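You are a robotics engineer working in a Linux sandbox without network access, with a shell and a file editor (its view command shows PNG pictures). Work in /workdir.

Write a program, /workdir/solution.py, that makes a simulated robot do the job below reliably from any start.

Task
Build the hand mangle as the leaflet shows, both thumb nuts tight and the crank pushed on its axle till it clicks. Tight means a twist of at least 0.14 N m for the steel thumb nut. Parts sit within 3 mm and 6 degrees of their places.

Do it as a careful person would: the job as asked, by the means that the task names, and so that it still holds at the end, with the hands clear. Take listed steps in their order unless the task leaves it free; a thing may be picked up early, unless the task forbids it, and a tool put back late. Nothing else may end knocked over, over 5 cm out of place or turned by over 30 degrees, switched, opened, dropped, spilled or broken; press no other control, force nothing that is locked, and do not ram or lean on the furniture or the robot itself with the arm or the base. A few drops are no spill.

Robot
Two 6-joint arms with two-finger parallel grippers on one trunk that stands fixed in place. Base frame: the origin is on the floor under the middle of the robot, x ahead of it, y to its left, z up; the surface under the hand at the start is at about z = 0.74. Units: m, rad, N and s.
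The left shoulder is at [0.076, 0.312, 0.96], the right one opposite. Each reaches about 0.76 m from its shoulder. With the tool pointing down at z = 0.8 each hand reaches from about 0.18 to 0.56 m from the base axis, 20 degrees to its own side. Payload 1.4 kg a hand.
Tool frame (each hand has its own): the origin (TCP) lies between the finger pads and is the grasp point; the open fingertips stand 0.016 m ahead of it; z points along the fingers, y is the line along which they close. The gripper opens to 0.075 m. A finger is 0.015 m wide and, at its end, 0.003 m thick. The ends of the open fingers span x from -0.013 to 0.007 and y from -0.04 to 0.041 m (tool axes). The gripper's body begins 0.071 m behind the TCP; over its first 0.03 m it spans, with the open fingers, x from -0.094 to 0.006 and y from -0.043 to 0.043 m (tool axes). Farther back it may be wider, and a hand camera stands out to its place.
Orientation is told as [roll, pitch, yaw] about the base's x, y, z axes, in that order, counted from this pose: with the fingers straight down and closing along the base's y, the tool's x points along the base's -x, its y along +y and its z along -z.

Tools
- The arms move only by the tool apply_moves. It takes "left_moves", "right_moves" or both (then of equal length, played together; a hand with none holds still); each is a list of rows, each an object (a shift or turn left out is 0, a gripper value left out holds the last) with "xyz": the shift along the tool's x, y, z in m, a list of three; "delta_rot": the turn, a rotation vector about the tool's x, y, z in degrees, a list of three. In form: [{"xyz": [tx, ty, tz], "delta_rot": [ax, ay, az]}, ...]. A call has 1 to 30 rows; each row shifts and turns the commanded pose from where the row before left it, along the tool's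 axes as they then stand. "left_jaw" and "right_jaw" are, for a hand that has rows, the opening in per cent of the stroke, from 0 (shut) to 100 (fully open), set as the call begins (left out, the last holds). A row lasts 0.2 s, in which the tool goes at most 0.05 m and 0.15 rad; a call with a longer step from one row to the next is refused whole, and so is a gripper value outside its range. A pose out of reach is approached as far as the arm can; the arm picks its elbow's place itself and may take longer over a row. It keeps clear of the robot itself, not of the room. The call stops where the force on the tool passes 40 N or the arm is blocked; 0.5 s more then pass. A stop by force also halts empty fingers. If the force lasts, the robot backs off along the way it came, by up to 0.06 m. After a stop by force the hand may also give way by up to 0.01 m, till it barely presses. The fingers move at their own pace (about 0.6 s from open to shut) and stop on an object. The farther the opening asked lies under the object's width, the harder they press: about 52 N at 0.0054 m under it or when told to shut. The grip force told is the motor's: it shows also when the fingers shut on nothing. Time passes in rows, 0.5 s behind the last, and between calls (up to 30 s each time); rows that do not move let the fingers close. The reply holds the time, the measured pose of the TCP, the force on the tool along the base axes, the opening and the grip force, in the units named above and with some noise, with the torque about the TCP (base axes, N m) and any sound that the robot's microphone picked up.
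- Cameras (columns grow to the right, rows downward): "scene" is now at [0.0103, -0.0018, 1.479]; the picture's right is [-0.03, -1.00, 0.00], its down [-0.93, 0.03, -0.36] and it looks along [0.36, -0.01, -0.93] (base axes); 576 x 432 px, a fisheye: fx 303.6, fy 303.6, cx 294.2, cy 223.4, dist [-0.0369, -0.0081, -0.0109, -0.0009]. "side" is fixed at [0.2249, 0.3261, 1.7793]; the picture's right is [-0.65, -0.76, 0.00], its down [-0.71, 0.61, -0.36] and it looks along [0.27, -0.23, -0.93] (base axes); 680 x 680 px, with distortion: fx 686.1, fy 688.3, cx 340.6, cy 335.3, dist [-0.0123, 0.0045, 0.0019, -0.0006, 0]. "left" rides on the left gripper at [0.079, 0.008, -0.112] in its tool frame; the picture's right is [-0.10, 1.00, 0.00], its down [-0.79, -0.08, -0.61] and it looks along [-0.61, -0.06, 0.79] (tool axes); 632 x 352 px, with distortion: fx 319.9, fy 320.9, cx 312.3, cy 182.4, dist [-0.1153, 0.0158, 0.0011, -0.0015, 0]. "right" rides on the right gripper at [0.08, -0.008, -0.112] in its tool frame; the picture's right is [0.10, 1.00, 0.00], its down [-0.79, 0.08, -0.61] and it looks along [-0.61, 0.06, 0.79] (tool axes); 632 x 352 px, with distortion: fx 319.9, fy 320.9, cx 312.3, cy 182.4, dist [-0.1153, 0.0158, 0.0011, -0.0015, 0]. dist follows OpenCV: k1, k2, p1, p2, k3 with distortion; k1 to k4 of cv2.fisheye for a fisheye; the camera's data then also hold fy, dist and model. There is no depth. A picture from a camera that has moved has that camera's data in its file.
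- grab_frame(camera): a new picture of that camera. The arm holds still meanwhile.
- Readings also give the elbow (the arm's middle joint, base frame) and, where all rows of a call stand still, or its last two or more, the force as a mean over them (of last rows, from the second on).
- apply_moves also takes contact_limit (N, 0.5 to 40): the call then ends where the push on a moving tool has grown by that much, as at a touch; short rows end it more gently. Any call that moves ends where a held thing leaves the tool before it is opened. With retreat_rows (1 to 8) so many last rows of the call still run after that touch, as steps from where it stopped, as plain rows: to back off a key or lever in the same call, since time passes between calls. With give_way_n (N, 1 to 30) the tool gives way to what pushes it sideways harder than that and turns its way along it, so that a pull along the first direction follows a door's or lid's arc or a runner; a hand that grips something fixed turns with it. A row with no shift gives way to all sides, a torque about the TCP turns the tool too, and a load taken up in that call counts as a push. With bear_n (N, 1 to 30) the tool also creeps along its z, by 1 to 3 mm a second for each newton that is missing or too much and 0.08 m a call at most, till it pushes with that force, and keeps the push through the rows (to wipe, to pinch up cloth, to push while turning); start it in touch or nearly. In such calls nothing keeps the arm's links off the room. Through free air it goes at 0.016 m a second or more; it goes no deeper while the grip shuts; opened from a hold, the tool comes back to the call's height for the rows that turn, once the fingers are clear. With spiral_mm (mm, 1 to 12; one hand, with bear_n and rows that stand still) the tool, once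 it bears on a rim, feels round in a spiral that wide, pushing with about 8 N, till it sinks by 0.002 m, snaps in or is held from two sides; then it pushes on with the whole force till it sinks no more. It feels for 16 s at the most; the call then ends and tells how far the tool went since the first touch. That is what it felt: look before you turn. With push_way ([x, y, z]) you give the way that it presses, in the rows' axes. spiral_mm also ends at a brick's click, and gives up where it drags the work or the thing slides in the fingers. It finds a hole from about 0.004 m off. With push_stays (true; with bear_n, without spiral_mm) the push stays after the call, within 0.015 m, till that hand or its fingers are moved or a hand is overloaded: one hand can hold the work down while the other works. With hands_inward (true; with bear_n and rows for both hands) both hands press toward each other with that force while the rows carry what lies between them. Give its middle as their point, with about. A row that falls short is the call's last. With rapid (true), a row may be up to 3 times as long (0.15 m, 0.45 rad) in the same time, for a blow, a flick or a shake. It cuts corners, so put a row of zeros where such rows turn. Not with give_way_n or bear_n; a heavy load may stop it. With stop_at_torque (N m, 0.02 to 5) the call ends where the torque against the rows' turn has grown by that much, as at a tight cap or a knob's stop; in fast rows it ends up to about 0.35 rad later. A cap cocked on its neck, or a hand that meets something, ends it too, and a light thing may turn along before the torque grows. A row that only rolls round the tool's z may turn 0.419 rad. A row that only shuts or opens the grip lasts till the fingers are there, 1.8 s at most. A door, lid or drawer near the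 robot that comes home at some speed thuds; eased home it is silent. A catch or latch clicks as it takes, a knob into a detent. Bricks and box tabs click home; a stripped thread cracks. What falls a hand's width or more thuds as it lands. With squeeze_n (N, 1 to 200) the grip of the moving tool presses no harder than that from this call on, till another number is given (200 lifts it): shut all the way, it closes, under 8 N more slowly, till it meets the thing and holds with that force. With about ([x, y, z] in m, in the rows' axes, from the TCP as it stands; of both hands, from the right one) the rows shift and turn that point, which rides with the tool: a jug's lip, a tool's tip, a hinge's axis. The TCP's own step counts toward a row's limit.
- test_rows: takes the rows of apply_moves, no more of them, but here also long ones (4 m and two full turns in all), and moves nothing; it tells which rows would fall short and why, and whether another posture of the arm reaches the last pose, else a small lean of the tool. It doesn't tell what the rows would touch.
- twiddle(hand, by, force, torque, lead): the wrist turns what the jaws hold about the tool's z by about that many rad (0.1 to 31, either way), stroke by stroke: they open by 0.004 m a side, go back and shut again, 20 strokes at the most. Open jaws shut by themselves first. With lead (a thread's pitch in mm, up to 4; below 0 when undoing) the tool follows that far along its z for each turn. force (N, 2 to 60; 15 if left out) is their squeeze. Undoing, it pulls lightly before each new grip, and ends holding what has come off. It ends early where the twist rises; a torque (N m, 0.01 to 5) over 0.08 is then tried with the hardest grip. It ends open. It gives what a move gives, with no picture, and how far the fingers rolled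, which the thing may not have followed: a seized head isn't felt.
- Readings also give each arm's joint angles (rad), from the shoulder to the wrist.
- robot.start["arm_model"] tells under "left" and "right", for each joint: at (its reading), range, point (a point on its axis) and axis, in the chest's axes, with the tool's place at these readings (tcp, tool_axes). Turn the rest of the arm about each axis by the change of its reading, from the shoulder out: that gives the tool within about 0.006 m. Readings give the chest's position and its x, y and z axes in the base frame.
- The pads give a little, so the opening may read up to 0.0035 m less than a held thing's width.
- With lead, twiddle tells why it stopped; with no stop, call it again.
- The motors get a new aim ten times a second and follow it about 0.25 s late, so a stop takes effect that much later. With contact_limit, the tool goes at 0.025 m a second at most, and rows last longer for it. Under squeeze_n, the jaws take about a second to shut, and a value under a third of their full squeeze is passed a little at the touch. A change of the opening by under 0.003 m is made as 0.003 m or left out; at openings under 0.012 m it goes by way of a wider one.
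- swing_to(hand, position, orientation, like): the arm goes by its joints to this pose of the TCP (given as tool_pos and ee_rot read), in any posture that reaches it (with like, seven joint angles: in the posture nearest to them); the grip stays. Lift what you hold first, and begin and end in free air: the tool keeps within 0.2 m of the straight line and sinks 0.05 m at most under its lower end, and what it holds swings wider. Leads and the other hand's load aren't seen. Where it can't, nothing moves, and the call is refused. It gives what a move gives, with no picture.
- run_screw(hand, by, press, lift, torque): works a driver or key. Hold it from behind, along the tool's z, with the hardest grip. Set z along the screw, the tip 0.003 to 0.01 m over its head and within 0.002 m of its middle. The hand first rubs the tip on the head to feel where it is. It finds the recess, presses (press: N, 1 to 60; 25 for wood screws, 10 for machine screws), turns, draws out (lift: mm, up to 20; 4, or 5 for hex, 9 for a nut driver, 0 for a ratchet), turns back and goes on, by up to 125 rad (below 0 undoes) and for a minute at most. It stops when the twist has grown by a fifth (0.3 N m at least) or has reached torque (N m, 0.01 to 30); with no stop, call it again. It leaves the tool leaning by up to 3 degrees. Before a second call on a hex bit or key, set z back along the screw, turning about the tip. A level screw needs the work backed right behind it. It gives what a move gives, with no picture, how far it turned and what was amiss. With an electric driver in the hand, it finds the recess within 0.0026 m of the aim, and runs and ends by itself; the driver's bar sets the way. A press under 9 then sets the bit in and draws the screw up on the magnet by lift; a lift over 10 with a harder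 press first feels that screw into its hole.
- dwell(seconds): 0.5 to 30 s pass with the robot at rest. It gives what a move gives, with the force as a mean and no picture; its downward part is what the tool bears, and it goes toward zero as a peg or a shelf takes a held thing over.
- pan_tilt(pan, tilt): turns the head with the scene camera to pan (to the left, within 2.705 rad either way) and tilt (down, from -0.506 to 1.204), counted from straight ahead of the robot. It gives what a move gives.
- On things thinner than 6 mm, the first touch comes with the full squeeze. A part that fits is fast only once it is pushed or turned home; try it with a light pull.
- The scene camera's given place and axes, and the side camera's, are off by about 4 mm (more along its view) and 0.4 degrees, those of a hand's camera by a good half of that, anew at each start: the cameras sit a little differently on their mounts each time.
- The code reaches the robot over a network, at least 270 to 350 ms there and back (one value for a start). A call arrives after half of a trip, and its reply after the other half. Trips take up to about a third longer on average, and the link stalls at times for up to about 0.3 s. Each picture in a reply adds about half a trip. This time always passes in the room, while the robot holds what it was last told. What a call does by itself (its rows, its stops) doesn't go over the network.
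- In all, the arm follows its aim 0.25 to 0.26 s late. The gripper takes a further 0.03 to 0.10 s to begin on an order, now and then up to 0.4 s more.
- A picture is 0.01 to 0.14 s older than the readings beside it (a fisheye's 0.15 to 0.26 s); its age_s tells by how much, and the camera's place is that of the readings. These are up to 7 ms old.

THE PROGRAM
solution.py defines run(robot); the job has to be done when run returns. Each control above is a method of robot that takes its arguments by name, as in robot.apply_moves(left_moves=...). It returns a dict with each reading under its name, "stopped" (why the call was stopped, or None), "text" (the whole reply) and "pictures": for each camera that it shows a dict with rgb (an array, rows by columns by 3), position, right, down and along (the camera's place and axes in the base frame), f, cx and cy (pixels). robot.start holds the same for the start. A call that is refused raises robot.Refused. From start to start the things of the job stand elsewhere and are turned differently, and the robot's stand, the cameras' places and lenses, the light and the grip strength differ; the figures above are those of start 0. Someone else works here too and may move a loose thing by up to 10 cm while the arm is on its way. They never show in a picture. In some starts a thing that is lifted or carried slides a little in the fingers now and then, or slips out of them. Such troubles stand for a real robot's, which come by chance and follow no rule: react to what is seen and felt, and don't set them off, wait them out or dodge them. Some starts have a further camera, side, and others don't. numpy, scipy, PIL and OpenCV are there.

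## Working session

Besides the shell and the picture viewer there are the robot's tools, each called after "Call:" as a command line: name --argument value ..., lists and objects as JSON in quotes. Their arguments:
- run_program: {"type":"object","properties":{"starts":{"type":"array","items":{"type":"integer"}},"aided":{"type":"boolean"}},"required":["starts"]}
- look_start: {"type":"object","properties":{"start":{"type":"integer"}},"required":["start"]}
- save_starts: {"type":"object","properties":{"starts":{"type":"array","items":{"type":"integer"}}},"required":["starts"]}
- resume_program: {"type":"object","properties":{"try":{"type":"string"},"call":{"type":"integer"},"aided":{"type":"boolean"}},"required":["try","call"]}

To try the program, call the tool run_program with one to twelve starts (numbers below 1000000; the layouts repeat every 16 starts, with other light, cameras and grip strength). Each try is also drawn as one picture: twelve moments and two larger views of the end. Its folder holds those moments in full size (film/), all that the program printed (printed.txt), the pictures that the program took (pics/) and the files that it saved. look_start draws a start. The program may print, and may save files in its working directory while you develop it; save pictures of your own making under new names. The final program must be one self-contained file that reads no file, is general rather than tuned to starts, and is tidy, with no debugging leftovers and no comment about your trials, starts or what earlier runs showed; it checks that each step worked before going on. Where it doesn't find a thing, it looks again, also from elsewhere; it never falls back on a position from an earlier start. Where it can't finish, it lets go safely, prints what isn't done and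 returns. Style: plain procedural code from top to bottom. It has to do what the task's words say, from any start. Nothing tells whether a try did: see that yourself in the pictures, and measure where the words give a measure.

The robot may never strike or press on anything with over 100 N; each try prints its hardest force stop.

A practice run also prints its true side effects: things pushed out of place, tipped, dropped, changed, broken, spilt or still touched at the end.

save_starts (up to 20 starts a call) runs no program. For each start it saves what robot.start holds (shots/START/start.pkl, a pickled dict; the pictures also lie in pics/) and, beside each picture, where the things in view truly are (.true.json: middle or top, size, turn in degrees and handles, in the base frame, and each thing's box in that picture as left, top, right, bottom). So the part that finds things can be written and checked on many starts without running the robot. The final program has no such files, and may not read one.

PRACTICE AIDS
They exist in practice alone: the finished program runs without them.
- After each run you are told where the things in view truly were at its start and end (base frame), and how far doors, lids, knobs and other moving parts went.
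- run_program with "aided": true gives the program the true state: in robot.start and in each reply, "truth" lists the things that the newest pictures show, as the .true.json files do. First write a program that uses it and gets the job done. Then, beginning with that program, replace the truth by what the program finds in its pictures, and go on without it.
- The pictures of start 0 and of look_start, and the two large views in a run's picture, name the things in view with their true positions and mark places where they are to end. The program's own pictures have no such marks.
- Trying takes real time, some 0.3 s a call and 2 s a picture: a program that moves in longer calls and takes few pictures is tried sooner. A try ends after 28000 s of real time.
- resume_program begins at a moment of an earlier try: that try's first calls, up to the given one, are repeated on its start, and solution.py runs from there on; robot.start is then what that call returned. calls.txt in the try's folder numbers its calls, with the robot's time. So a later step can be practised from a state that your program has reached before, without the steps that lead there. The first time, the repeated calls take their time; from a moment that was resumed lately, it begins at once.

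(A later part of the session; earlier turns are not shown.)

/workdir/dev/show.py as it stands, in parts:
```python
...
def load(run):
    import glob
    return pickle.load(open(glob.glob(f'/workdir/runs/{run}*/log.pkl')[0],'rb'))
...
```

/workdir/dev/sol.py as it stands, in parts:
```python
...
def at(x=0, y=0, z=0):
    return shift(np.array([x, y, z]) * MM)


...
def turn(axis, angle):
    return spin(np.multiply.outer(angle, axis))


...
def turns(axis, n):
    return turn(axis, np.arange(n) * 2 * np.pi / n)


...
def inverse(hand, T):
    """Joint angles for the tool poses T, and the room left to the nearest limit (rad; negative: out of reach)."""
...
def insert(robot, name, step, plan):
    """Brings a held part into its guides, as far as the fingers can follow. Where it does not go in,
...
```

```bash
cd /workdir && cat src/d_spotting.py; cat dev/mock.py dev/t_mock.py dev/sub.py
```

```text
# ---------------------------------------------------------------- spotting things by colour and outline

# Red over green, blue over green and brightness, as logarithms against the board's brown: mean and spread.
COLOURS = dict(
    brown=((0, 0, -.1), (.07, .09, .4)), wood=((-.05, -.14, .5), (.09, .1, .3)), red=((.78, 0, 0), (.2, .16, .6)),
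    brass=((.15, -.75, 0), (.16, .27, .6)), black=((-.19, .16, -.9), (.09, .09, .4)),
    steel=((-.24, .18, .4), (.09, .09, .6)), grey=((-.25, .2, .2), (.09, .09, .4)),
    cream=((-.23, .08, .85), (.08, .09, .25)),
    blue=((-.65, .6, 0), (.2, .2, .6)), green=((-.72, -.08, -.3), (.2, .15, .6)))
ON_FLAT = np.array([1, 1, .05, .05, .05, 1])
BEARINGS = unit(np.random.default_rng(0).normal(size=(6000, 3)))
BEARINGS = BEARINGS[peaks(np.zeros(len(BEARINGS)), BEARINGS, .17, 400)]
templates = {}


def evenly(weights, count):
    total = np.cumsum(weights)
    return np.searchsorted(total, (np.arange(count) + .5) / count * total[-1])


def template(kind):
    """For each bearing: points on the shape's visible edges, on its main colour and just around it, with directions."""
    if kind not in templates:
        body, rng, rows = SHAPES[kind], np.random.default_rng(0), []
        colour, E = body['pieces'][0]['colour'], body['edges']
        faces = np.concatenate([c['faces'] for c in body['pieces'] if c['colour'] == colour])
        normals = np.cross(faces[:, 1] - faces[:, 0], faces[:, 2] - faces[:, 0])
        chosen = evenly(np.linalg.norm(normals, axis=1), 400)
        surface, normals = np.einsum('ni,nij->nj', rng.dirichlet([1, 1, 1], 400), faces[chosen]), unit(normals[chosen])
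        normals *= np.sign(outside(body['pieces'], surface + 1e-4 * normals))[:, None]
        cloud = rng.choice(SKIN[kind], 300) + rng.normal(size=(300, 3)) * 4 * MM
        for eye in body['mid'] + .25 * BEARINGS:
            posed = [(body, shift(-eye))]
            i = facing_edges(body, eye)
            i = i[~hidden(E[i, :3] - eye, posed)]
            i = i[evenly(edge_weight(E[i], eye) * E[i, 14] * np.linalg.norm(np.cross(E[i, 3:6], unit(E[i, :3] - eye)), axis=1), 56)]
            j = evenly(~hidden(surface - eye, posed) * np.abs(normals @ unit(eye - body['mid'])) + 1e-9, 16)
            rows.append(np.vstack([E[i, :3], surface[j], cloud[evenly(~hidden(3 * (cloud - eye), posed), 16)],
                                   E[i, 3:6], unit(E[i, 6:9] + E[i, 9:12]), normals[j]]))
        H = ConvexHull(body['V'])
        sides = np.diff(H.points[H.simplices], axis=1)
        area = np.linalg.norm(np.cross(sides[:, 0], sides[:, 1]), axis=1)
        templates[kind] = dict(points=np.array(rows, np.float32), colour=colour, feet=H.equations[evenly(area, 200), :3],
                               skin=skin(body['pieces'], max(3, body['radius'] / MM / 8)))
    return templates[kind]


def tint(pic, colour):
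    """How likely each pixel is to have that colour rather than the board's or the table's."""
    if 'shades' not in pic:
        r, g, b = np.log(cv2.GaussianBlur(np.float32(pic['rgb']), (0, 0), .8) + 10).transpose(2, 0, 1)
        shades = np.dstack([r - g, b - g, (r + g + b) / 3])
        C = move(inv(camera(pic)), grid(np.arange(-240, 95, 10), np.arange(-375, 355, 10), [0]) * MM)
        C = C[in_picture(pic, C)]
        C = C[~hidden(C, bodies(pic).values())]
        if len(C) > 20:
            world['brown'] = np.median(sample(shades, project(pic, C)), axis=0)
        pic['shades'] = np.float16(shades - world['brown'])
    shades, likely = np.float32(pic['shades']), {}
    for name in {colour, 'brown', 'wood'}:
        mean, sigma = np.float32(COLOURS[name])
        likely[name] = np.exp(np.square(shades - mean) @ (-.5 / sigma ** 2))
    return likely[colour] / (sum(likely.values()) + .02)


def ground_spots(pic):
    """Every other pixel, where its ray meets the work's level, how far off, and whether a part could lie there."""
    if 'spots' not in pic:
        rows, columns = pic['rgb'].shape[:2]
        uv, view = grid(np.arange(0, rows, 2), np.arange(0, columns, 2))[:, ::-1], camera(pic)
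        C = np.c_[(uv - [pic['cx'], pic['cy']]) / pic['f'], np.ones(len(uv))]
        for _ in range(6):
            C[:, :2] += (uv - project(pic, C)) / pic['f']
        depth = (view[2, 3] - .01) / np.maximum(-C @ view[2, :3], 1e-3)
        spots = move(view, C * depth[:, None])
        possible = (np.abs(move(inv(table()), spots)[:, :2] + [.025, 0]) < [.285, .56]).all(1) & (depth < .5)
        possible &= ~hidden(C * depth[:, None], [(dict(pieces=[LEAFLET]), inv(view) @ table())])
        on_board = ground_gaps(move(view, C * (depth * view[2, 3] / (view[2, 3] - .01))[:, None])) < .005
        masks = [cv2.resize(np.uint8(mask.reshape(-1, columns // 2)), (columns, rows)) for mask in (possible, on_board)]
        pic['spots'] = np.int16(uv), np.float32(spots), np.float32(depth), *masks
    return pic['spots']


def unclaimed(pic, colour, but, lying=True):
    """Two maps of a colour's tint where no known shape accounts for it; the second also leaves out the table's."""
    claimed = np.zeros(pic['rgb'].shape[:2], np.uint8)
    alike = dict(steel=('grey', 'cream', 'black'), grey=('steel', 'cream', 'black'), brass=('wood',)).get(colour, ()) + (colour,)
    for name, (body, M) in bodies(pic).items():
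        for c in body['pieces'] if name != but and name not in lost() else ():
            C = move(M, np.vstack([c['V'], c['faces'].mean(1)]))
            if (c['colour'] in alike or name not in ('board', *KINDS)) and C[:, 2].min() > 0:
                cv2.fillConvexPoly(claimed, cv2.convexHull(project(pic, C).clip(-4000, 4000).astype(np.int32)), 1)
    possible, on_board = ground_spots(pic)[3:]
    tinted = tint(pic, colour) * (possible if lying else 1) * (127 - 102 * cv2.dilate(claimed, np.ones((5, 5))))
    return np.pad(np.uint8([tinted, tinted * (on_board if colour == 'wood' else 1)]), ((0, 0), (1, 1), (1, 1)))


def posed_template(pic, kind, M):
    """For poses M in the camera's frame: the template's points, its edges' directions and the points' weights."""
    M = M.astype(np.float32)
    rows = template(kind)['points'][((inv(M)[:, :3, 3] - SHAPES[kind]['mid']) @ BEARINGS.T).argmax(1)]
    rows = rows @ M[:, :3, :3].transpose(0, 2, 1)
    return rows[:, :88] + M[:, None, :3, 3], rows[:, 88:144], lit(rows[:, 144:] @ pic['up'])


def likeness(pic, kind, M, colours, width):
    """For poses M in the camera's frame: how well edges are found, and the colour within and around the shape."""
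    C, along, weights = posed_template(pic, kind, M)
    normal = (along * C[:, :56, 2:] - C[:, :56] * along[..., 2:])[..., 1::-1] * np.float32([1, -1])
    uv = project(pic, C)
    return (support(widened(pic, width), direction_bins(normal), uv[:, :56], weights[:, :56] if template(kind)['colour'] in GLOSSY else None),
            support(colours, 0, uv[:, 56:72], weights[:, 56:]), support(colours, 1, uv[:, 72:]))


def ground_gaps(P):
    """The height of points over table, board or base."""
    x, y = P[..., 0] / MM, P[..., 1] / MM
    on_board = (x > BOARD_X[0]) & (x < BOARD_X[1]) & (y > BOARD_Y[0]) & (y < BOARD_Y[1])
    return P[..., 2] - np.where((x > -75) & (x < 44) & (np.abs(y) < 129), BASE_TOP, np.where(on_board, 0, TABLE_Z)) * MM


def settled(kind, T, eye, points):
    """The poses T moved along the line of sight until they rest on the ground."""
    sight = move(T, SHAPES[kind]['mid']) - eye
    for _ in range(2):
        T = shift(sight * (ground_gaps(move(T, points)).min(1) / np.maximum(-sight[:, 2], .02)).clip(-.5, .5)[:, None]) @ T
    return T


def wobble(kind, T):
    """How far a pose is from resting on points all round its middle (m)."""
    P = move(T, template(kind)['skin'])
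    gaps, aside = ground_gaps(P), (P - P.mean(0)) @ turns(EZ, 12)[:, :3, 0].T
    return (np.abs(gaps)[:, None] + .5 * np.maximum(-aside, 0)).min(0).max()


def usual_foot(kind):
    return EX if kind == 'crank' else -EZ


def usualness(kind, T, flat):
    return flat * np.where(T[..., 2, :3] @ usual_foot(kind) < -.99, .12, .05)


def scattered(pic, kind, colours, count, rng):
    """Resting poses drawn where the picture has the shape's colour, and which of them lie flat."""
    body = SHAPES[kind]
    uv, spots, depth = ground_spots(pic)[:3]
    blobs = np.stack([cv2.blur((.4 * colours[0] + .6 * colours[1]) / 127, (size, size)) for size in (9, 15, 25, 41)])
    weight = blobs[np.digitize(min(body['radius'], .02) * pic['f'] / depth, (12, 20, 32)), uv[:, 1] + 1, uv[:, 0] + 1]
    if weight.max() < .25:
        return None, None
    spots = spots[evenly((weight * (weight > .2)) ** 3 * np.minimum(depth, .5) ** 2, count)]
    flat = rng.random(count) < (.35 if body['radius'] < .03 else .9)
    feet = np.where(flat[:, None], rng.choice(template(kind)['feet'], count), unit(rng.normal(size=(count, 3))))
    feet[flat & (rng.random(count) < .5)] = usual_foot(kind)
    axis = unit(np.cross(feet, -EZ) + 1e-9 * EX)
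    R = turn(EZ, rng.uniform(0, 2 * np.pi, count)) @ spin(axis * np.arccos(-feet[:, 2:].clip(-1, 1)))
    anchor = rng.choice(SKIN[kind], count) if body['radius'] > .03 else body['mid']
    return shift(spots) @ R @ shift(-anchor), flat


def scene_of(pic, name, lying=True):
    """A picture made ready for the search for one thing."""
    return dict(pic=pic, kind=KINDS[name], view=camera_on(pic, carrier_of(pic, name), world['X']),
                colours=unclaimed(pic, template(KINDS[name])['colour'], name, lying),
                others={key: item for key, item in bodies(pic).items() if key not in (name, *lost())})


def bred(scene, T, freedom, rng, resting):
    """Breeds poses, each free along the axes it is given in, toward those that look like the picture."""
    pic, kind, view = scene['pic'], scene['kind'], scene['view']
    body, points = SHAPES[kind], template(kind)['skin']
    points = points[ConvexHull(points).vertices][:60] if resting else None
    for width in (11, 9, 7, 5, 5, 3):
        T = settled(kind, T, view[:3, 3], points) if resting else T
        edges, within, around = np.hstack([likeness(pic, kind, batch, scene['colours'], width)
                                           for batch in np.array_split(inv(view) @ T, len(T) // 500 + 1)])
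        score = edges + .4 * within - .3 * around + .4 * usualness(kind, T, freedom[:, 3] == 0)
        mids, size = move(T, body['mid']), body['radius']
        best = peaks(score, np.c_[mids / size, T[:, :3, 2], np.abs(T[:, :3, 0]), freedom[:, 3]], width / 40, 24)
        if width > 3:
            best = np.repeat(best, 50)
            step = width / 3 * np.linalg.norm(mids[best] - view[:3, 3], axis=1)[:, None] / pic['f']
            x = rng.normal(size=(len(best), 6)) * step * np.r_[1, 1, 1, np.ones(3) * 1.5 / size] * freedom[best]
            x[::50] = 0
            T, freedom = shift(mids[best]) @ twist(x) @ shift(-mids[best]) @ T[best], freedom[best]
    return T[best[:8]], freedom[best[:8]]


def fit_one(scenes, T, sigma):
    """Fits one thing to pictures from the guess T. Returns pose, match and amount."""
    body, guess = SHAPES[scenes[0]['kind']], T
    prior = np.linalg.inv(own_doubt(scenes[0]['kind'], T, sigma))
    for k, reach in enumerate((4, 3, 2, 1.5)):
        poses = [inv(scene['view']) @ T for scene in scenes]
        if k % 2 == 0:
            seen = [visible_edges(scene['pic'], {**scene['others'], 'it': (body, M)}, ['it']) for scene, M in zip(scenes, poses)]
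        if not any(seen):
            return T, 0, 0
        terms = [edge_terms(scene['pic'], body, M, edges['it'], reach) for scene, M, edges in zip(scenes, poses, seen) if edges]
        terms, x, off = [np.concatenate(column) for column in zip(*terms)], np.zeros(6), untwist(inv(guess) @ T)
        for _ in range(3):
            H, b, match = edge_evidence(terms, x, reach)
            x = np.linalg.solve(H + prior, b - prior @ off)
        T = T @ twist(x)
    return T, match, terms[3].sum()


def judged(scenes, T, sigma):
    """Fits a thing from the guess T. Returns the pose, a rating (about 1 if it is there) and that rating's weight."""
    T, match, amount = fit_one(scenes, T, sigma)
    tints, shown = [], []
    for scene in scenes:
        pic, colours = scene['pic'], scene['colours']
        C, along, weights = (part[0] for part in posed_template(pic, scene['kind'], (inv(scene['view']) @ T)[None]))
        uv, clear = project(pic, C), in_picture(pic, C) & ~hidden(C * .97, scene['others'].values())
        tints.append(.4 * support(colours, 0, uv[56:72], weights[56:] * clear[56:72] + 1e-3) -
                     .3 * support(colours, 1, uv[72:], clear[72:] + 1e-3))
        shown.append(clear[:56].mean() + 1e-3)
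    return T, match + np.average(tints, weights=shown), max(shown) ** 2 * min(np.sqrt(amount / 60), 1.5)


def spot(scene):
    """The likeliest resting places of a thing in a picture: (rating, pose, spread, bonus for a likely pose)."""
    kind, rng = scene['kind'], np.random.default_rng(0)
    T, flat = scattered(scene['pic'], kind, scene['colours'], 14000, rng)
    if T is None:
        return []
    found = []
    for T, freedom in zip(*bred(scene, T, np.where(flat[:, None], [1, 1, 0, 0, 0, 1], 1.), rng, True)):
        flat = freedom[3] == 0
        sigma = spread(2, 2 / SHAPES[kind]['radius']) * (ON_FLAT if flat else 1)
        T, rating, weight = judged([scene], T, sigma)
        T = settled(kind, T[None], scene['view'][:3, 3], template(kind)['skin'])[0]
        bonus = usualness(kind, T, flat) - np.clip(30 * (wobble(kind, T) - .0015), 0, .15)
        found.append(((rating + bonus - .7) * weight, T, sigma, bonus))
    return found


def discover(name, pictures):
    """Takes a thing to lie where the pictures speak for it most, if anywhere. Returns the weight of their word."""
    kind, options = KINDS[name], []
    things.pop(name, None)
    scenes = [scene_of(pic, name) for pic in pictures]
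    for pic, scene in zip(pictures, scenes):
        if name not in pic:
            pic[name] = spot(scene)
            shrink(pic)
        options += [option for option in pic[name] if option[0] > -.05]
    others = [(ROOM, table())] + [(shape_of(other), own_pose(other)) for other, thing in things.items() if not thing['hand']]
    options = [option for option in options if clearance(option[1], balls(SKIN[kind], 0), others, .001) > -.004 and
               move(inv(table()) @ option[1], SHAPES[kind]['mid'])[0] > TABLE_X * MM]
    if not options:
        return 0
    places = np.array([np.r_[move(T, SHAPES[kind]['mid']) * 50, T[:3, 2], np.abs(T[:3, 0])] for rating, T, sigma, bonus in options])
    votes = []
    for i in peaks(np.array([option[0] for option in options]), places, .12, 10):
        rating, T, sigma, bonus = options[i]
        fits = [judged([scene], T, sigma / 2) for scene in scenes]
        misses = sum(missed == kind and np.linalg.norm(place - move(T, SHAPES[kind]['mid'])) < .02 for missed, place in world['misses'])
        votes.append((sum((rating + bonus - .7) * weight for fit, rating, weight in fits) - .3 * misses, T, sigma))
    vote, T, sigma = max(votes, key=lambda option: option[0])
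    if vote > .05:
        put(name, T, sigma)
    return vote


def retrace(pictures, name, sigma, least_weight=.15, least_rating=.55):
    """Searches round a thing's believed pose for a better one, if enough of it is in view.
    Returns its rating and that rating's weight."""
    thing, T, rng = things[name], own_pose(name), np.random.default_rng(0)
    scenes = [scene_of(pic, name, False) for pic in pictures]
    rating, weight = judged(scenes, T, spread(.3, 3))[1:]
    if weight < least_weight:
        return rating, weight
    trials = about(move(T, shape_of(name)['mid']), twist(rng.normal(size=(5000, 6)) * sigma)) @ T
    freedom = np.tile(sigma / np.repeat([sigma[:3].max(), sigma[3:].max()], 3), (len(trials), 1))
    fits = [judged(scenes, guess, sigma / 3) for scene in scenes for guess in bred(scene, trials, freedom, rng, False)[0][:4]]
    fit = max(fits, key=lambda fit: fit[1] - (fit[2] < .6 * weight))
    if fit[1] > max(rating + .08, least_rating) and fit[2] > .6 * weight:
        T, rating, weight = fit
        put(name, T, sigma / 5, thing['hand'], thing['seat'])
    return rating, weight


def confirm(pictures, name, sigma):
    """How well pictures show a thing, and on how many edges; if not well, after a search round its pose."""
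    before = things[name]
    if any(match < .6 and amount > 5 for match, amount in (pic['matches'].get(name, (0, 0)) for pic in pictures)):
        retrace(pictures, name, sigma)
    if things[name] is not before:
        for pic in pictures:
            digest(pic)
    return agreement({k: pic['matches'].get(name, (0, 0)) for k, pic in enumerate(pictures)}, range(len(pictures)), 0)


def choose(pictures, name, alternatives):
    """Takes a thing to be turned by that one of the alternatives which the pictures show best."""
    scenes, thing = [scene_of(pic, name, False) for pic in pictures], things[name]
    fits = [judged(scenes, T, spread(1.5, 40)) for T in own_pose(name) @ alternatives]
    put(name, max(fits, key=lambda fit: (fit[1] - .4) * fit[2])[0], spread(1, 20), thing['hand'], thing['seat'])


def loose():
    return [name for name, thing in things.items() if not thing['hand'] and thing['seat'] is None and name != 'base']


def shrink(pic):
    """Drops a picture's maps that are quickly made again."""
    for key in [key for key in pic if key[0] == 'wide']:
        del pic[key]


def look(robot, hand):
    """Takes a picture with a hand and learns from it. A loose thing that is not where it was is sought, or forgotten."""
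    pic = digest(take_picture(robot, hand))
    if pic['sound']:
        album[:] = album[-13:] + [pic]
        for name in loose():
            match, amount = pic['matches'].get(name, (1, 0))
            if match < .45 and amount > 12:
                rating, weight = retrace([pic], name, spread(4, 4 / shape_of(name)['radius']) * ON_FLAT, .35, .72)
                if rating < .65 and weight > .5:
                    album[:], T = [pic], own_pose(name)
                    if discover(name, album) < .2:
                        put(name, T, spread(2, 2 / shape_of(name)['radius']) * ON_FLAT)
                        if rating < .45:
                            del things[name]
    shrink(pic)
    return pic


"""a stand-in robot whose world is the belief itself: arms follow with the usual lag, pictures are drawn from the shapes"""
import pickle,numpy as np,cv2,sys
from scipy.spatial.transform import Rotation
PAINT=dict(brown=(120,95,70),wood=(190,160,105),red=(190,60,45),brass=(150,105,30),black=(35,35,35),steel=(150,155,150),grey=(125,130,125),cream=(235,235,205),blue=(50,85,150),green=(45,85,55),white=(230,230,230))
class Mock:
    class Refused(Exception): pass
    def __init__(s,S,start):
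        s.S=S;s.start=pickle.load(open(f'/workdir/shots/{start}/start.pkl','rb'));s.T={h:S.read_tool(s.start,h) for h in S.SIDE}
        s.q={h:S.inverse(h,s.T[h])[0] for h in S.SIDE};s.o={h:.075 for h in S.SIDE};s.t=0;s.width=0;s.heard=None;s.pics=0
    def reply(s):
        S=s.S;r=dict(stopped=None,time=s.t,text='',heard=s.heard);s.heard=None
        for h in s.T:
            T=S.forward(h,s.q[h]);r[h+'_tool_pos']=T[:3,3];r[h+'_ee_rot']=Rotation.from_matrix((T@S.DOWN)[:3,:3]).as_euler('xyz');r[h+'_opening']=s.o[h]
            r[h+'_contact_force']=r[h+'_torque']=[0,0,0]
        return r
    def follow(s,h):
        S=s.S;a=S.inverse(h,s.T[h])[0];a=a-S.burden(h,a)
        s.q[h]=np.clip(s.q[h],a+S.SAG-S.DRAG,a+S.SAG+S.DRAG)
    def apply_moves(s,**k):
        S=s.S
        for h in S.SIDE:
            assert len(k.get(h+'_moves',[]))<=30
            for row in k.get(h+'_moves',[]):
                x=np.r_[row['xyz'],np.radians(row['delta_rot'])];assert np.linalg.norm(x[:3])<=.05 and np.linalg.norm(x[3:])<=.15,x
                s.T[h]=s.T[h]@S.twist(x);s.follow(h)
            if h+'_jaw' in k: s.o[h]=max(k[h+'_jaw']*.00075,s.width*('squeeze_n' in k))
        s.t+=.9+.2*max(len(k.get(h+'_moves',[])) for h in S.SIDE);return s.reply()
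    def swing_to(s,hand,position,orientation,like):
        s.T[hand]=s.S.pose(Rotation.from_euler('xyz',orientation).as_matrix(),position)@s.S.DOWN;s.follow(hand);s.t+=1.5;return s.reply()
    def twiddle(s,hand,**k):
        s.t+=40;s.o[hand]=.032;return dict(s.reply(),stopped='twist')
    def pan_tilt(s,**k): return s.reply()
    def dwell(s,**k): return s.reply()
    def grab_frame(s,camera):
        S=s.S;s.t+=.5;s.pics+=1
        if camera=='scene': return s.start
        pic=S.imagined(camera,S.tool(camera));pic['opening']=s.o[camera];pic['view']=pic['view']@S.twist(S.world['X'][S.SLOT[camera,'eye']])
        a=np.full((704,1264,3),PAINT['wood'],np.uint8);faces=[]
        for name,(body,M) in S.bodies(pic).items():
            for n,c in enumerate(body['pieces']):
                F=S.move(M,c['faces'].reshape(-1,3)).reshape(-1,3,3)
                if F[...,2].min()<.01 and not(name=='board' and n==0): continue
                N=S.unit(np.cross(F[:,1]-F[:,0],F[:,2]-F[:,0]));N*=np.sign(((F[:,0]-S.move(M,c['mid']))*N).sum(1))[:,None]
                for f,nn in zip(F,N):
                    if nn@f[0]<0: faces.append((9 if name=='board' and n==0 else 8 if name=='base' and n==0 else np.linalg.norm(S.move(M,c['mid']))*.5+.5*np.linalg.norm(f.mean(0)),f,np.array(PAINT[c['colour']])*(.75+.25*nn@pic['up']+.1*nn[0])))
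        for d,f,col in sorted(faces,key=lambda x:-x[0]):
            parts=[f]
            for _ in range(4 if d>=8 else 0): parts=[np.array(t) for p in parts for m in [(p+np.roll(p,1,0))/2] for t in ([p[0],m[0],m[1]],[p[1],m[1],m[2]],[p[2],m[2],m[0]],m)]
            for p in parts:
                if p[:,2].min()>.01 and np.abs(p[:,:2]/p[:,2:]).max()<2.5: cv2.fillConvexPoly(a,np.int32((S.project(pic,p)*2+.5)*16),col.tolist(),cv2.LINE_8,4)
        R=S.forward(camera,s.q[camera])@S.arms[camera]['eye']
        return dict(pictures={camera:dict(s.start['pictures'][camera],rgb=cv2.resize(a,(632,352),interpolation=cv2.INTER_AREA),position=R[:3,3],right=R[:3,0],down=R[:3,1],along=R[:3,2])})
def lay_out(S,start):
    """the belief as after a perfect survey"""
    import logs
    L,o=logs.layout(start);S.world['stand']=S.inv(S.shift(o));S.forget('stand',S.spread(.5,1));S.put('base',S.at(),S.spread(.01,.01))
    for n,T in S.JIG_PLACES.items(): S.put(n,T,S.spread(1,5)*S.ON_FLAT)
    for kind,p,yaw,tilt in L:
        n=[n for n in S.KINDS if S.KINDS[n]==kind and n not in S.things]
        if not n: continue
        R=S.turn(S.EZ,np.radians(yaw+90*('bearing' in kind or kind in('pan','apron'))))@S.turn(S.EY,np.radians(tilt))
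        S.put(n[0],S.shift(p)@R@S.shift(-S.SHAPES[kind]['mid']),S.spread(1,5)*S.ON_FLAT)
"""runs solution.py on the mock robot"""
import sys,os,time,importlib.util,mock
os.makedirs('/tmp/mock'+sys.argv[1],exist_ok=True);os.chdir('/tmp/mock'+sys.argv[1]);os.system('rm -f say.txt log.pkl')
spec=importlib.util.spec_from_file_location('S','/workdir/solution.py');S=importlib.util.module_from_spec(spec);spec.loader.exec_module(S)
start=int(sys.argv[1]);robot=mock.Mock(S,start);S.DEV['mock']=True
def find_board(r):
    mock.lay_out(S,start);return True
S.find_board=find_board;S.record=lambda *a,**k:None
for f in ('pick',):
    inner=S.pick
    def pick(r,name,plan): robot.width=plan['width'];return inner(r,name,plan)
    S.pick=pick
plan_=S.handle_plan
def handle_plan(*a):
    p=plan_(*a);robot.width=p['width'];return p
S.handle_plan=handle_plan
t=time.time();S.run(robot);print(start,'robot',round(robot.t),'cpu',round(time.time()-t),'pics',robot.pics,len(S.built_in()))
def sub(path, old, new):
    path='/workdir/'+path
    s=open(path).read(); assert s.count(old)==1,(path,old,s.count(old)); open(path,'w').write(s.replace(old,new))
def cut(path, first, upto, new):
    """replace from the text first up to (not including) the text upto"""
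    path='/workdir/'+path
    s=open(path).read(); assert s.count(first)==1,(path,first,s.count(first)); a=s.index(first); b=s.index(upto,a+1) if upto else len(s); open(path,'w').write(s[:a]+new+s[b:])
```

```bash
cd /workdir && grep -v "^\S* \S* find\|haul\|vantage" /tmp/mock3/say.txt | cut -c1-200 | tail -70
```

```text
[443 938s] MARK step 13 real 131 cpu 133 MB 204
[443 938s] PLAN 13 nut_1 right score 1.15 w 24 drop 0.008 lean 0 0
[450 958s]  pick True o 24.0
[459 976s]  lined [0. 0. 0.] [ 0.1  0.4 15.2] 0.4 [0.76, 0.76] None
[460 979s]  sink -0.8 [0.1 0.4 7.2] 0.4
[461 982s]  wind -1 roll 0.27 [ 0.4 -1.2  7.5]
[462 986s]  wind 1 roll 1.87 [-3.3 -5.1 -2.8]
[467 991s]  RELEASE nut_1 True 1.7 None
[467 991s] MARK step 14 real 136 cpu 138 MB 204
[469 1000s] Stopped in tighten out of reach
[470 1000s] freed
[470 1000s] Stopped in tighten out of reach
[471 1000s] freed
[471 1000s] Stopped in tighten out of reach
[472 1000s] freed
[472 1000s] Stopped in tighten out of reach
[472 1000s] MARK step 14 real 137 cpu 138 MB 204
[473 1000s] freed
[473 1000s] PLAN 14 apron right score 1.12 w 40 drop 0.0 lean 28 28
[479 1018s]  pick True o 39.6
[489 1036s]  lined [0. 0. 0.] [ 0.1  0.5 19.3] 0.5 [0.81, 0.77] None
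[491 1041s]  sink -1.0 [-0. -0. -1.] 0.0
[496 1046s]  RELEASE apron True 0.3 None
[496 1046s] MARK step 15 real 145 cpu 146 MB 204
[496 1046s] PLAN 15 crank left score 1.06 w 7 drop 0.008 lean 20 50
[503 1070s]  pick True o 6.7
[511 1084s]  lined [0. 0. 0.] [  0.  -26.6   0.2] 0.2 [0.71, 0.72] None
[513 1089s]  sink -1.0 [ 0. -7. -0.] 0.0
[518 1094s]  RELEASE crank True 1.4 None
[518 1094s] MARK crank 16 real 154 cpu 156 MB 204
[522 1110s]  poke left [ 0.  10.4 -1.1] [ 0.  -9.4 -3.4]
[525 1118s]  poke right [-0.7 -8.9 -0.2] [ 3.4  9.2 -1.7]
[526 1121s]  push [-17.9 104.9  82.    0.    0.    0. ] [  -1.1 -141.6   97.6    0.     0.     0. ]
[527 1123s]  push [-17.9 101.9  82.    0.    0.    0. ] [  -4.  -135.4   98.8    0.     0.     0. ]
[528 1125s]  push [-18.  99.  82.   0.   0.   0.] [  -8.1 -124.2  100.6    0.     0.     0. ]
[529 1127s]  push [-18.  96.  82.   0.   0.   0.] [ -11.6 -108.3  102.5    0.     0.     0. ]
[530 1128s]  push [-18.5  90.8  82.8   0.    0.    0. ] [-14.6 -87.8 105.1   0.    0.    0. ]
[531 1130s]  push [-21.3  80.1  82.4   0.    0.    0. ] [-18.6 -62.5 106.7   0.    0.    0. ]
[532 1132s]  push [-23.   62.4  88.1   0.    0.    0. ] [-22.  -32.1 110.3   0.    0.    0. ]
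[533 1134s]  push [-26.6  39.6  87.9   0.    0.    0. ] [-25.1   4.5 118.    0.    0.    0. ]
[534 1137s]  push [-30.2  11.7  88.7   0.    0.    0. ] [-29.7  47.5 127.2   0.    0.    0. ]
[535 1139s]  push [-34.6 -21.6  92.2   0.    0.    0. ] [-36.9  96.3 134.7   0.    0.    0. ]
[536 1142s]  push [-37.9 -60.3  92.7   0.    0.    0. ] [-42.6 148.4 143.3   0.    0.    0. ]
[537 1146s]  push [ -35.2 -100.4   96.     0.     0.     0. ] [-59.1 206.4 149.6   0.    0.    0. ]
[538 1150s]  push [ -37.9 -148.4   99.     0.     0.     0. ] [-68.3 264.9 156.7   0.    0.    0. ]
[541 1157s] PRESS False
[546 1176s]  poke left [-0.  10.4 -1.1] [ 0.  -9.4 -3.4]
[549 1184s]  poke right [-0.9 -8.8 -0.3] [ 3.4  9.2 -1.7]
[550 1187s]  push [-18. 105.  82.   0.   0.   0.] [  -1.2 -141.6   97.6    0.     0.     0. ]
[551 1189s]  push [-18. 102.  82.   0.   0.   0.] [  -4.1 -135.3   98.8    0.     0.     0. ]
[552 1191s]  push [-18.  99.  82.   0.   0.   0.] [  -8.1 -124.1  100.5    0.     0.     0. ]
[553 1193s]  push [-18.1  96.   82.    0.    0.    0. ] [ -11.7 -108.2  102.5    0.     0.     0. ]
[554 1195s]  push [-18.6  90.8  82.9   0.    0.    0. ] [-14.6 -87.7 105.    0.    0.    0. ]
[555 1196s]  push [-21.4  80.1  82.3   0.    0.    0. ] [-18.6 -62.4 106.7   0.    0.    0. ]
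[556 1198s]  push [-23.1  62.4  88.    0.    0.    0. ] [-22.  -32.  110.3   0.    0.    0. ]
[557 1200s]  push [-26.7  39.6  87.8   0.    0.    0. ] [-25.1   4.6 117.9   0.    0.    0. ]
[558 1203s]  push [-30.2  11.7  88.7   0.    0.    0. ] [-29.8  47.6 127.1   0.    0.    0. ]
[559 1205s]  push [-34.6 -21.6  92.2   0.    0.    0. ] [-36.9  96.4 134.7   0.    0.    0. ]
[560 1209s]  push [-37.9 -60.2  92.7   0.    0.    0. ] [-42.8 148.5 143.2   0.    0.    0. ]
[561 1212s]  push [ -35.1 -100.3   96.     0.     0.     0. ] [-59.3 206.7 149.5   0.    0.    0. ]
[562 1216s]  push [ -38.  -148.3   99.1    0.     0.     0. ] [-68.5 265.2 156.6   0.    0.    0. ]
[565 1223s] PRESS False
[569 1237s] crank None None
[569 1237s] MARK home 99 real 160 cpu 161 MB 204
[581 1268s]  push [-93.4 341.8  10.    0.    0.    0. ] [  26.8 -247.6   19.6    0.     0.     0. ]
[582 1271s]  push [-98.7 338.3  10.7   0.    0.    0. ] [  11.6 -254.6   12.5    0.     0.     0. ]
[583 1273s]  push [-115.5  334.1    8.8    0.     0.     0. ] [  -3.  -257.     7.9    0.     0.     0. ]
[584 1275s]  push [-128.1  328.6    8.3    0.     0.     0. ] [  -6.7 -257.8    6.9    0.     0.     0. ]
[593 1287s] DRAG True 2.8972617551312845 [545.3  17.4 751.2  -0.1  -1.4   7.9] [0. 0. 0.]
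[596 1296s] MARK end  real 163 cpu 165 MB 204
```

```bash
cd /workdir && grep "RELEASE\|GAVE\|Stopped\|not sit\|STAGE\|MARK" /tmp/mock3/say.txt | cut -c1-200 | head -70
```

```text
[28 50s] STAGE apron [  95.4 -310.5   27.8] up [0. 0. 1.] ('right', 6.4, array([  56., -298.,    0.]), array([0., 0., 1.]), 25, 25)
[42 80s] STAGE buffer_1 [-248.9   58.3    8. ] up [-0.  0.  1.] ('left', 6.6, array([-168.,  150.,    0.]), array([0., 0., 1.]), 0, 0)
[57 114s] STAGE buffer_2 [-278.6 -168.4   -2.9] up [-0.  0. -1.] ('right', 6.7, array([-200., -170.,    0.]), array([0., 0., 1.]), 0, 0)
[72 148s] MARK drag 0 real 36 cpu 38 MB 160
[103 0s] MARK step 0 real 40 cpu 42 MB 160
[125 260s]  RELEASE pan True 0.5 None
[125 260s] MARK step 1 real 47 cpu 48 MB 163
[154 322s]  RELEASE frame_1 True 0.7 None
[154 322s] MARK step 2 real 53 cpu 54 MB 166
[182 381s]  RELEASE frame_2 True 0.9 None
[182 381s] MARK step 3 real 59 cpu 61 MB 166
[182 381s] STAGE lower_bearing_2 [-232.7  302.7    9. ] up [-0.  0.  1.] ('left', 5.3, array([-200.,  214.,    0.]), array([0., 0., 1.]), 20, 20)
[222 466s]  RELEASE lower_bearing_2 True 0.8 None
[222 466s] MARK step 4 real 72 cpu 73 MB 182
[244 512s]  RELEASE lower_bearing_1 True 1.7 None
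[244 512s] MARK step 5 real 77 cpu 79 MB 182
[269 564s]  RELEASE lower_roller True 1.9 None
[269 564s] MARK step 6 real 85 cpu 86 MB 182
[293 613s]  RELEASE upper_roller True 0.8 None
[293 613s] MARK step 7 real 94 cpu 95 MB 202
[323 675s]  RELEASE upper_bearing_1 True 1.3 None
[323 675s] MARK step 8 real 101 cpu 102 MB 202
[352 738s]  RELEASE upper_bearing_2 True 1.9 None
[352 738s] MARK step 9 real 107 cpu 108 MB 202
[375 786s]  RELEASE buffer_1 True 1.2 None
[375 786s] MARK step 10 real 113 cpu 115 MB 202
[398 834s]  RELEASE buffer_2 True 1.8 None
[398 834s] MARK step 11 real 119 cpu 120 MB 202
[420 879s]  RELEASE bar True 1.5 None
[420 879s] MARK step 12 real 127 cpu 128 MB 204
[442 938s] Stopped in release out of reach
[443 938s] STAGE nut_2 [ 16.7 103.4 145.7] up [0. 0. 1.] None
[443 938s] STAGE nut_2 [ 16.7 103.4 145.7] up [0. 0. 1.] None
[443 938s] STAGE nut_2 [ 16.7 103.4 145.7] up [0. 0. 1.] None
[443 938s] GAVE UP 12
[443 938s] MARK step 13 real 131 cpu 133 MB 204
[467 991s]  RELEASE nut_1 True 1.7 None
[467 991s] MARK step 14 real 136 cpu 138 MB 204
[469 1000s] Stopped in tighten out of reach
[470 1000s] Stopped in tighten out of reach
[471 1000s] Stopped in tighten out of reach
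[472 1000s] Stopped in tighten out of reach
[472 1000s] MARK step 14 real 137 cpu 138 MB 204
[496 1046s]  RELEASE apron True 0.3 None
[496 1046s] MARK step 15 real 145 cpu 146 MB 204
[518 1094s]  RELEASE crank True 1.4 None
[518 1094s] MARK crank 16 real 154 cpu 156 MB 204
[569 1237s] MARK home 99 real 160 cpu 161 MB 204
[596 1296s] MARK end  real 163 cpu 165 MB 204
```

```bash
cd /workdir && cat > dev/t_r.py <<'E'
import sys,numpy as np
sys.path.insert(0,'dev')
import sol as S
np.set_printoptions(precision=2,suppress=True,linewidth=220)
# room over roll for vertical tool at nuts, for work poses
for wx,wy,yaw in ((440,28,-6),(425,28,-6),(410,28,-6),(400,20,-6),(410,0,0),(420,0,0)):
    B=S.at(wx,wy,751)@S.turn(S.EZ,yaw*S.DEG)
    print(wx,wy,yaw)
    for hand,(x,y) in (('left',(17.5,97)),('right',(17.5,97)),('right',(-17.5,-97)),('left',(-17.5,-97))):
        for z in (171,):
            T=B@S.at(x,y,z)@S.turns(S.EZ,24)@S.DOWN
            q,room=S.inverse(hand,T)
            o=np.argsort(q[:,5]);o=o[np.abs(q[o,5])<2.06]
            print(' ',hand,x,z,'roll',q[o,5][::2],'room',room[o][::2])
E
python3 dev/t_r.py
```

```text
440 28 -6
  left 17.5 171 roll [-1.96 -1.43 -0.92 -0.44  0.04  0.52  1.01  1.52  2.05] room [ 0.1   0.18  0.09 -0.   -0.05  0.01  0.11  0.19  0.01]
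  right 17.5 171 roll [-1.9  -1.37 -0.87 -0.37  0.11  0.6   1.1   1.62] room [-0.93 -1.22 -1.49 -1.67 -1.71 -1.6  -1.37 -1.08]
  right -17.5 171 roll [-1.83 -1.3  -0.81 -0.32  0.15  0.63  1.12  1.63] room [0.23 0.23 0.17 0.12 0.11 0.15 0.21 0.27]
  left -17.5 171 roll [-1.83 -1.31 -0.81 -0.32  0.16  0.65  1.15  1.66] room [-0.2  -0.3  -0.53 -0.67 -0.69 -0.58 -0.38 -0.19]
425 28 -6
  left 17.5 171 roll [-1.94 -1.41 -0.91 -0.42  0.05  0.53  1.02  1.53] room [0.12 0.22 0.15 0.09 0.06 0.1  0.17 0.24]
  right 17.5 171 roll [-1.88 -1.35 -0.85 -0.36  0.13  0.62  1.12  1.64] room [-0.81 -1.1  -1.36 -1.53 -1.56 -1.45 -1.22 -0.94]
  right -17.5 171 roll [-1.8  -1.28 -0.79 -0.31  0.17  0.65  1.14  1.65] room [0.26 0.27 0.21 0.17 0.16 0.2  0.25 0.31]
  left -17.5 171 roll [-1.81 -1.29 -0.79 -0.3   0.18  0.67  1.16  1.68] room [-0.02 -0.2  -0.42 -0.55 -0.57 -0.46 -0.25 -0.09]
410 28 -6
  left 17.5 171 roll [-1.92 -1.39 -0.89 -0.41  0.07  0.54  1.03  1.54] room [0.14 0.26 0.2  0.15 0.13 0.16 0.22 0.28]
  right 17.5 171 roll [-1.86 -1.33 -0.83 -0.34  0.15  0.64  1.14  1.65] room [-0.7  -0.98 -1.23 -1.4  -1.43 -1.31 -1.08 -0.8 ]
  right -17.5 171 roll [-2.05 -1.51 -1.01 -0.52 -0.05  0.42  0.91  1.41  1.94] room [0.01 0.32 0.27 0.22 0.2  0.22 0.26 0.31 0.12]
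  left -17.5 171 roll [-2.06 -1.52 -1.01 -0.52 -0.04  0.44  0.93  1.44  1.97] room [ 0.   -0.05 -0.21 -0.39 -0.46 -0.41 -0.24 -0.1   0.09]
400 20 -6
  left 17.5 171 roll [-1.89 -1.37 -0.87 -0.38  0.09  0.57  1.05  1.56] room [0.17 0.27 0.21 0.17 0.15 0.18 0.24 0.29]
  right 17.5 171 roll [-1.85 -1.33 -0.82 -0.33  0.15  0.64  1.14  1.66] room [-0.55 -0.82 -1.07 -1.23 -1.26 -1.15 -0.92 -0.65]
  right -17.5 171 roll [-2.05 -1.51 -1.01 -0.52 -0.05  0.42  0.9   1.4   1.93] room [0.01 0.34 0.3  0.26 0.24 0.26 0.29 0.33 0.13]
  left -17.5 171 roll [-2.03 -1.5  -0.99 -0.5  -0.01  0.47  0.96  1.47  2.  ] room [ 0.03 -0.06 -0.22 -0.39 -0.45 -0.4  -0.23 -0.07  0.06]
410 0 0
  left 17.5 171 roll [-2.02 -1.49 -0.98 -0.49 -0.02  0.46  0.94  1.45  1.98] room [0.04 0.26 0.2  0.14 0.12 0.14 0.2  0.26 0.08]
  right 17.5 171 roll [-1.98 -1.45 -0.94 -0.45  0.04  0.52  1.02  1.53] room [-0.34 -0.6  -0.86 -1.04 -1.1  -1.02 -0.82 -0.56]
  right -17.5 171 roll [-1.97 -1.43 -0.93 -0.45  0.02  0.49  0.98  1.48  2.02] room [0.09 0.33 0.28 0.24 0.23 0.25 0.29 0.33 0.04]
  left -17.5 171 roll [-1.93 -1.4  -0.89 -0.4   0.08  0.57  1.06  1.57] room [-0.19 -0.36 -0.6  -0.76 -0.81 -0.72 -0.53 -0.27]
420 0 0
  left 17.5 171 roll [-2.03 -1.5  -0.99 -0.5  -0.03  0.45  0.93  1.44  1.97] room [0.03 0.24 0.17 0.11 0.07 0.1  0.16 0.23 0.09]
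  right 17.5 171 roll [-2.   -1.47 -0.96 -0.46  0.02  0.51  1.    1.52  2.05] room [-0.41 -0.68 -0.94 -1.12 -1.19 -1.11 -0.91 -0.65 -0.39]
  right -17.5 171 roll [-1.98 -1.45 -0.95 -0.46  0.01  0.48  0.97  1.47  2.01] room [0.08 0.31 0.26 0.22 0.2  0.22 0.26 0.31 0.05]
  left -17.5 171 roll [-1.94 -1.41 -0.91 -0.42  0.07  0.55  1.05  1.56] room [-0.19 -0.43 -0.67 -0.84 -0.89 -0.8  -0.61 -0.35]
```

```bash
cd /workdir && cat > dev/t_r.py <<'E'
import sys,numpy as np
sys.path.insert(0,'dev')
import sol as S
np.set_printoptions(precision=2,suppress=True,linewidth=220)
B=S.at(440,28,751)@S.turn(S.EZ,-6*S.DEG)
for z in (171,200,220):
    T=B@S.at(17.5,97,z)@S.turns(S.EZ,12)@S.DOWN
    q,room=S.inverse('left',T)
    o=np.argsort(q[:,5]);o=o[np.abs(q[o,5])<2.06]
    print(z);print(np.c_[q[o],room[o]])
E
python3 dev/t_r.py; cat dev/t_h.py dev/t_i.py | head -80; python3 - <<'E'
import pickle
s=pickle.load(open('/workdir/shots/0/start.pkl','rb'))
print(s['arm_model']['left'])
E
```

```text
171
[[ 0.51  0.67  1.15  1.32  1.57 -1.69  0.22]
 [ 0.5   0.79  0.95  1.4   1.57 -1.17  0.14]
 [ 0.47  0.91  0.73  1.49  1.57 -0.68  0.04]
 [ 0.43  1.    0.57  1.57  1.57 -0.2  -0.04]
 [ 0.38  0.99  0.59  1.56  1.57  0.28 -0.03]
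 [ 0.34  0.89  0.77  1.48  1.57  0.76  0.06]
 [ 0.32  0.77  0.99  1.38  1.57  1.26  0.15]
 [ 0.31  0.66  1.18  1.3   1.57  1.78  0.23]]
200
[[ 0.51  0.68  1.03  1.43  1.57 -1.69  0.1 ]
 [ 0.5   0.82  0.79  1.53  1.57 -1.17  0.  ]
 [ 0.47  0.99  0.47  1.68  1.57 -0.68 -0.15]
 [ 0.43  1.11  0.24  1.79  1.57 -0.2  -0.26]
 [ 0.38  1.11  0.24  1.79  1.57  0.28 -0.26]
 [ 0.34  0.96  0.53  1.65  1.57  0.76 -0.12]
 [ 0.32  0.79  0.84  1.51  1.57  1.26  0.02]
 [ 0.31  0.66  1.06  1.42  1.57  1.78  0.11]]
220
[[ 0.51  0.7   0.92  1.53  1.57 -1.69  0.01]
 [ 0.5   0.86  0.63  1.65  1.57 -1.17 -0.11]
 [ 0.47  1.07  0.24  1.83  1.57 -0.68 -0.3 ]
 [ 0.43  1.08  0.24  1.82  1.57 -0.2  -0.29]
 [ 0.38  1.08  0.24  1.82  1.57  0.28 -0.29]
 [ 0.34  1.07  0.24  1.83  1.57  0.76 -0.3 ]
 [ 0.32  0.83  0.69  1.62  1.57  1.26 -0.09]
 [ 0.31  0.68  0.95  1.51  1.57  1.78  0.02]]
"""seat feasibility for a board pose"""
import sys,time;sys.path.insert(0,'/workdir/dev')
from sol import *
import sol,fake
np.set_printoptions(precision=2,suppress=True,linewidth=200)
def setup(x,y,yaw=0):
    begin(fake.Fake(0).start);world['stand']=inv(at(x,y,751)@turn(EZ,yaw*DEG));put('base',at(),spread(.01,.01))
    world['home']=inv(at(570,20,751))
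    for n,T in JIG_PLACES.items(): put(n,T,spread(1,1))
    put('crank',at(-167,-210,12)@turn(EZ,np.pi/2)@turn(EY,np.pi/2),spread(1,1))
    put('apron',at(0,-255)@turn(EZ,np.pi/2),spread(1,1));put('pan',at(0,-335)@turn(EZ,np.pi/2),spread(1,1))
if __name__=='__main__':
  t=time.time()
  for k in PINCHES: grasps(k)
  print({k:len(v[0]) for k,v in grasp_lists.items()},time.time()-t)
  for x,y,yaw in eval(sys.argv[1]):
    setup(x,y,yaw);out=[];t=time.time()
    for step,(kind,seat) in enumerate(SEATS):
        name=[n for n in KINDS if KINDS[n]==kind and not(n in things and things[n]['seated'])][0]
        s='%s '%kind[:1+6*('_' in kind)]+'/'.join('%.1f'%max(seat_table(h,name,step)[0].max(),-.1) for h in SIDE)
        if name in things:
            p=direct_plan(name,step);s+='(%s %.2f)'%(p['hand'][0],max(p['score'],-1))
        put(name,seat,spread(1,1),seated=True);out.append(s.replace('-0.1','-'))
    print(x,y,yaw,'%.0fs'%(time.time()-t),' '.join(out),flush=True)
import sys;sys.path.insert(0,'/workdir/dev')
from t_h import *
def told(T): 
    z=T[:3,2];y=T[:3,1]
    return 'p%s z%s y%s'%((T[:3,3]*1e3).round().astype(int),z.round(2),y.round(1))
for x,y,yaw in eval(sys.argv[1]):
    setup(x,y,yaw)
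    loose=dict(lower_bearing=[(-110,100,40),(-120,-60,-70)],upper_bearing=[(-150,200,10),(-120,30,80)],buffer=[(-100,150,0),(-150,-330,0)],nut=[(-70,-180,0),(-200,-300,0)])
    for k,L in loose.items():
        for i,(a,b,c) in enumerate(L): put(f'{k}_{i+1}',at(a,b)@turn(EZ,c*DEG),spread(1,1))
    for step,(kind,seat) in enumerate(SEATS):
        name=[n for n in KINDS if KINDS[n]==kind and not(n in things and things[n]['seated'])][0]
        t=time.time();p=direct_plan(name,step)
        print(name,p['hand'][0],'%.2f'%p['score'],np.array(p['parts']),'w%.0f drop%.0f'%(p['width']*1e3,p['drop']*1e3),'take',told(p['take']),'goal',told(p['goal']),'%.1fs'%(time.time()-t))
        put(name,seat,spread(1,1),seated=True)
{'at': [-0.62779, 0.08884, 0.00017, 1.77273, 1.2809, 1.58249, -0.61837], 'range': [[-2.58309, 3.01942], [-1.53589, 2.05949], [0.0, 0.0], [0.03491, 3.05433], [-1.53589, 1.53589], [0.03491, 3.10669], [-2.05949, 2.05949]], 'point': [[0.06, 0.3, -0.0409], [0.0762, 0.3117, 0.0], [0.0762, 0.3117, 0.0], [0.0951, 0.3255, 0.263], [0.299, 0.4735, 0.2502], [0.3309, 0.4966, 0.1762], [0.2987, 0.4738, 0.1409]], 'axis': [[0.0, 0.0, -1.0], [-0.5874, 0.8093, 0.0], [0.0, 0.0, 0.0], [-0.5874, 0.8093, 0.0], [-0.5874, 0.8093, 0.0], [0.8093, 0.5874, -0.0009], [0.0076, -0.0089, 0.9999]], 'slides': [False, False, False, False, False, False, False], 'tcp': [0.2537, 0.4745, 0.0102], 'tool_axes': [[-0.9999, -0.0096, 0.0075], [-0.0095, 0.9999, 0.009], [-0.0076, 0.0089, -0.9999]]}
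```

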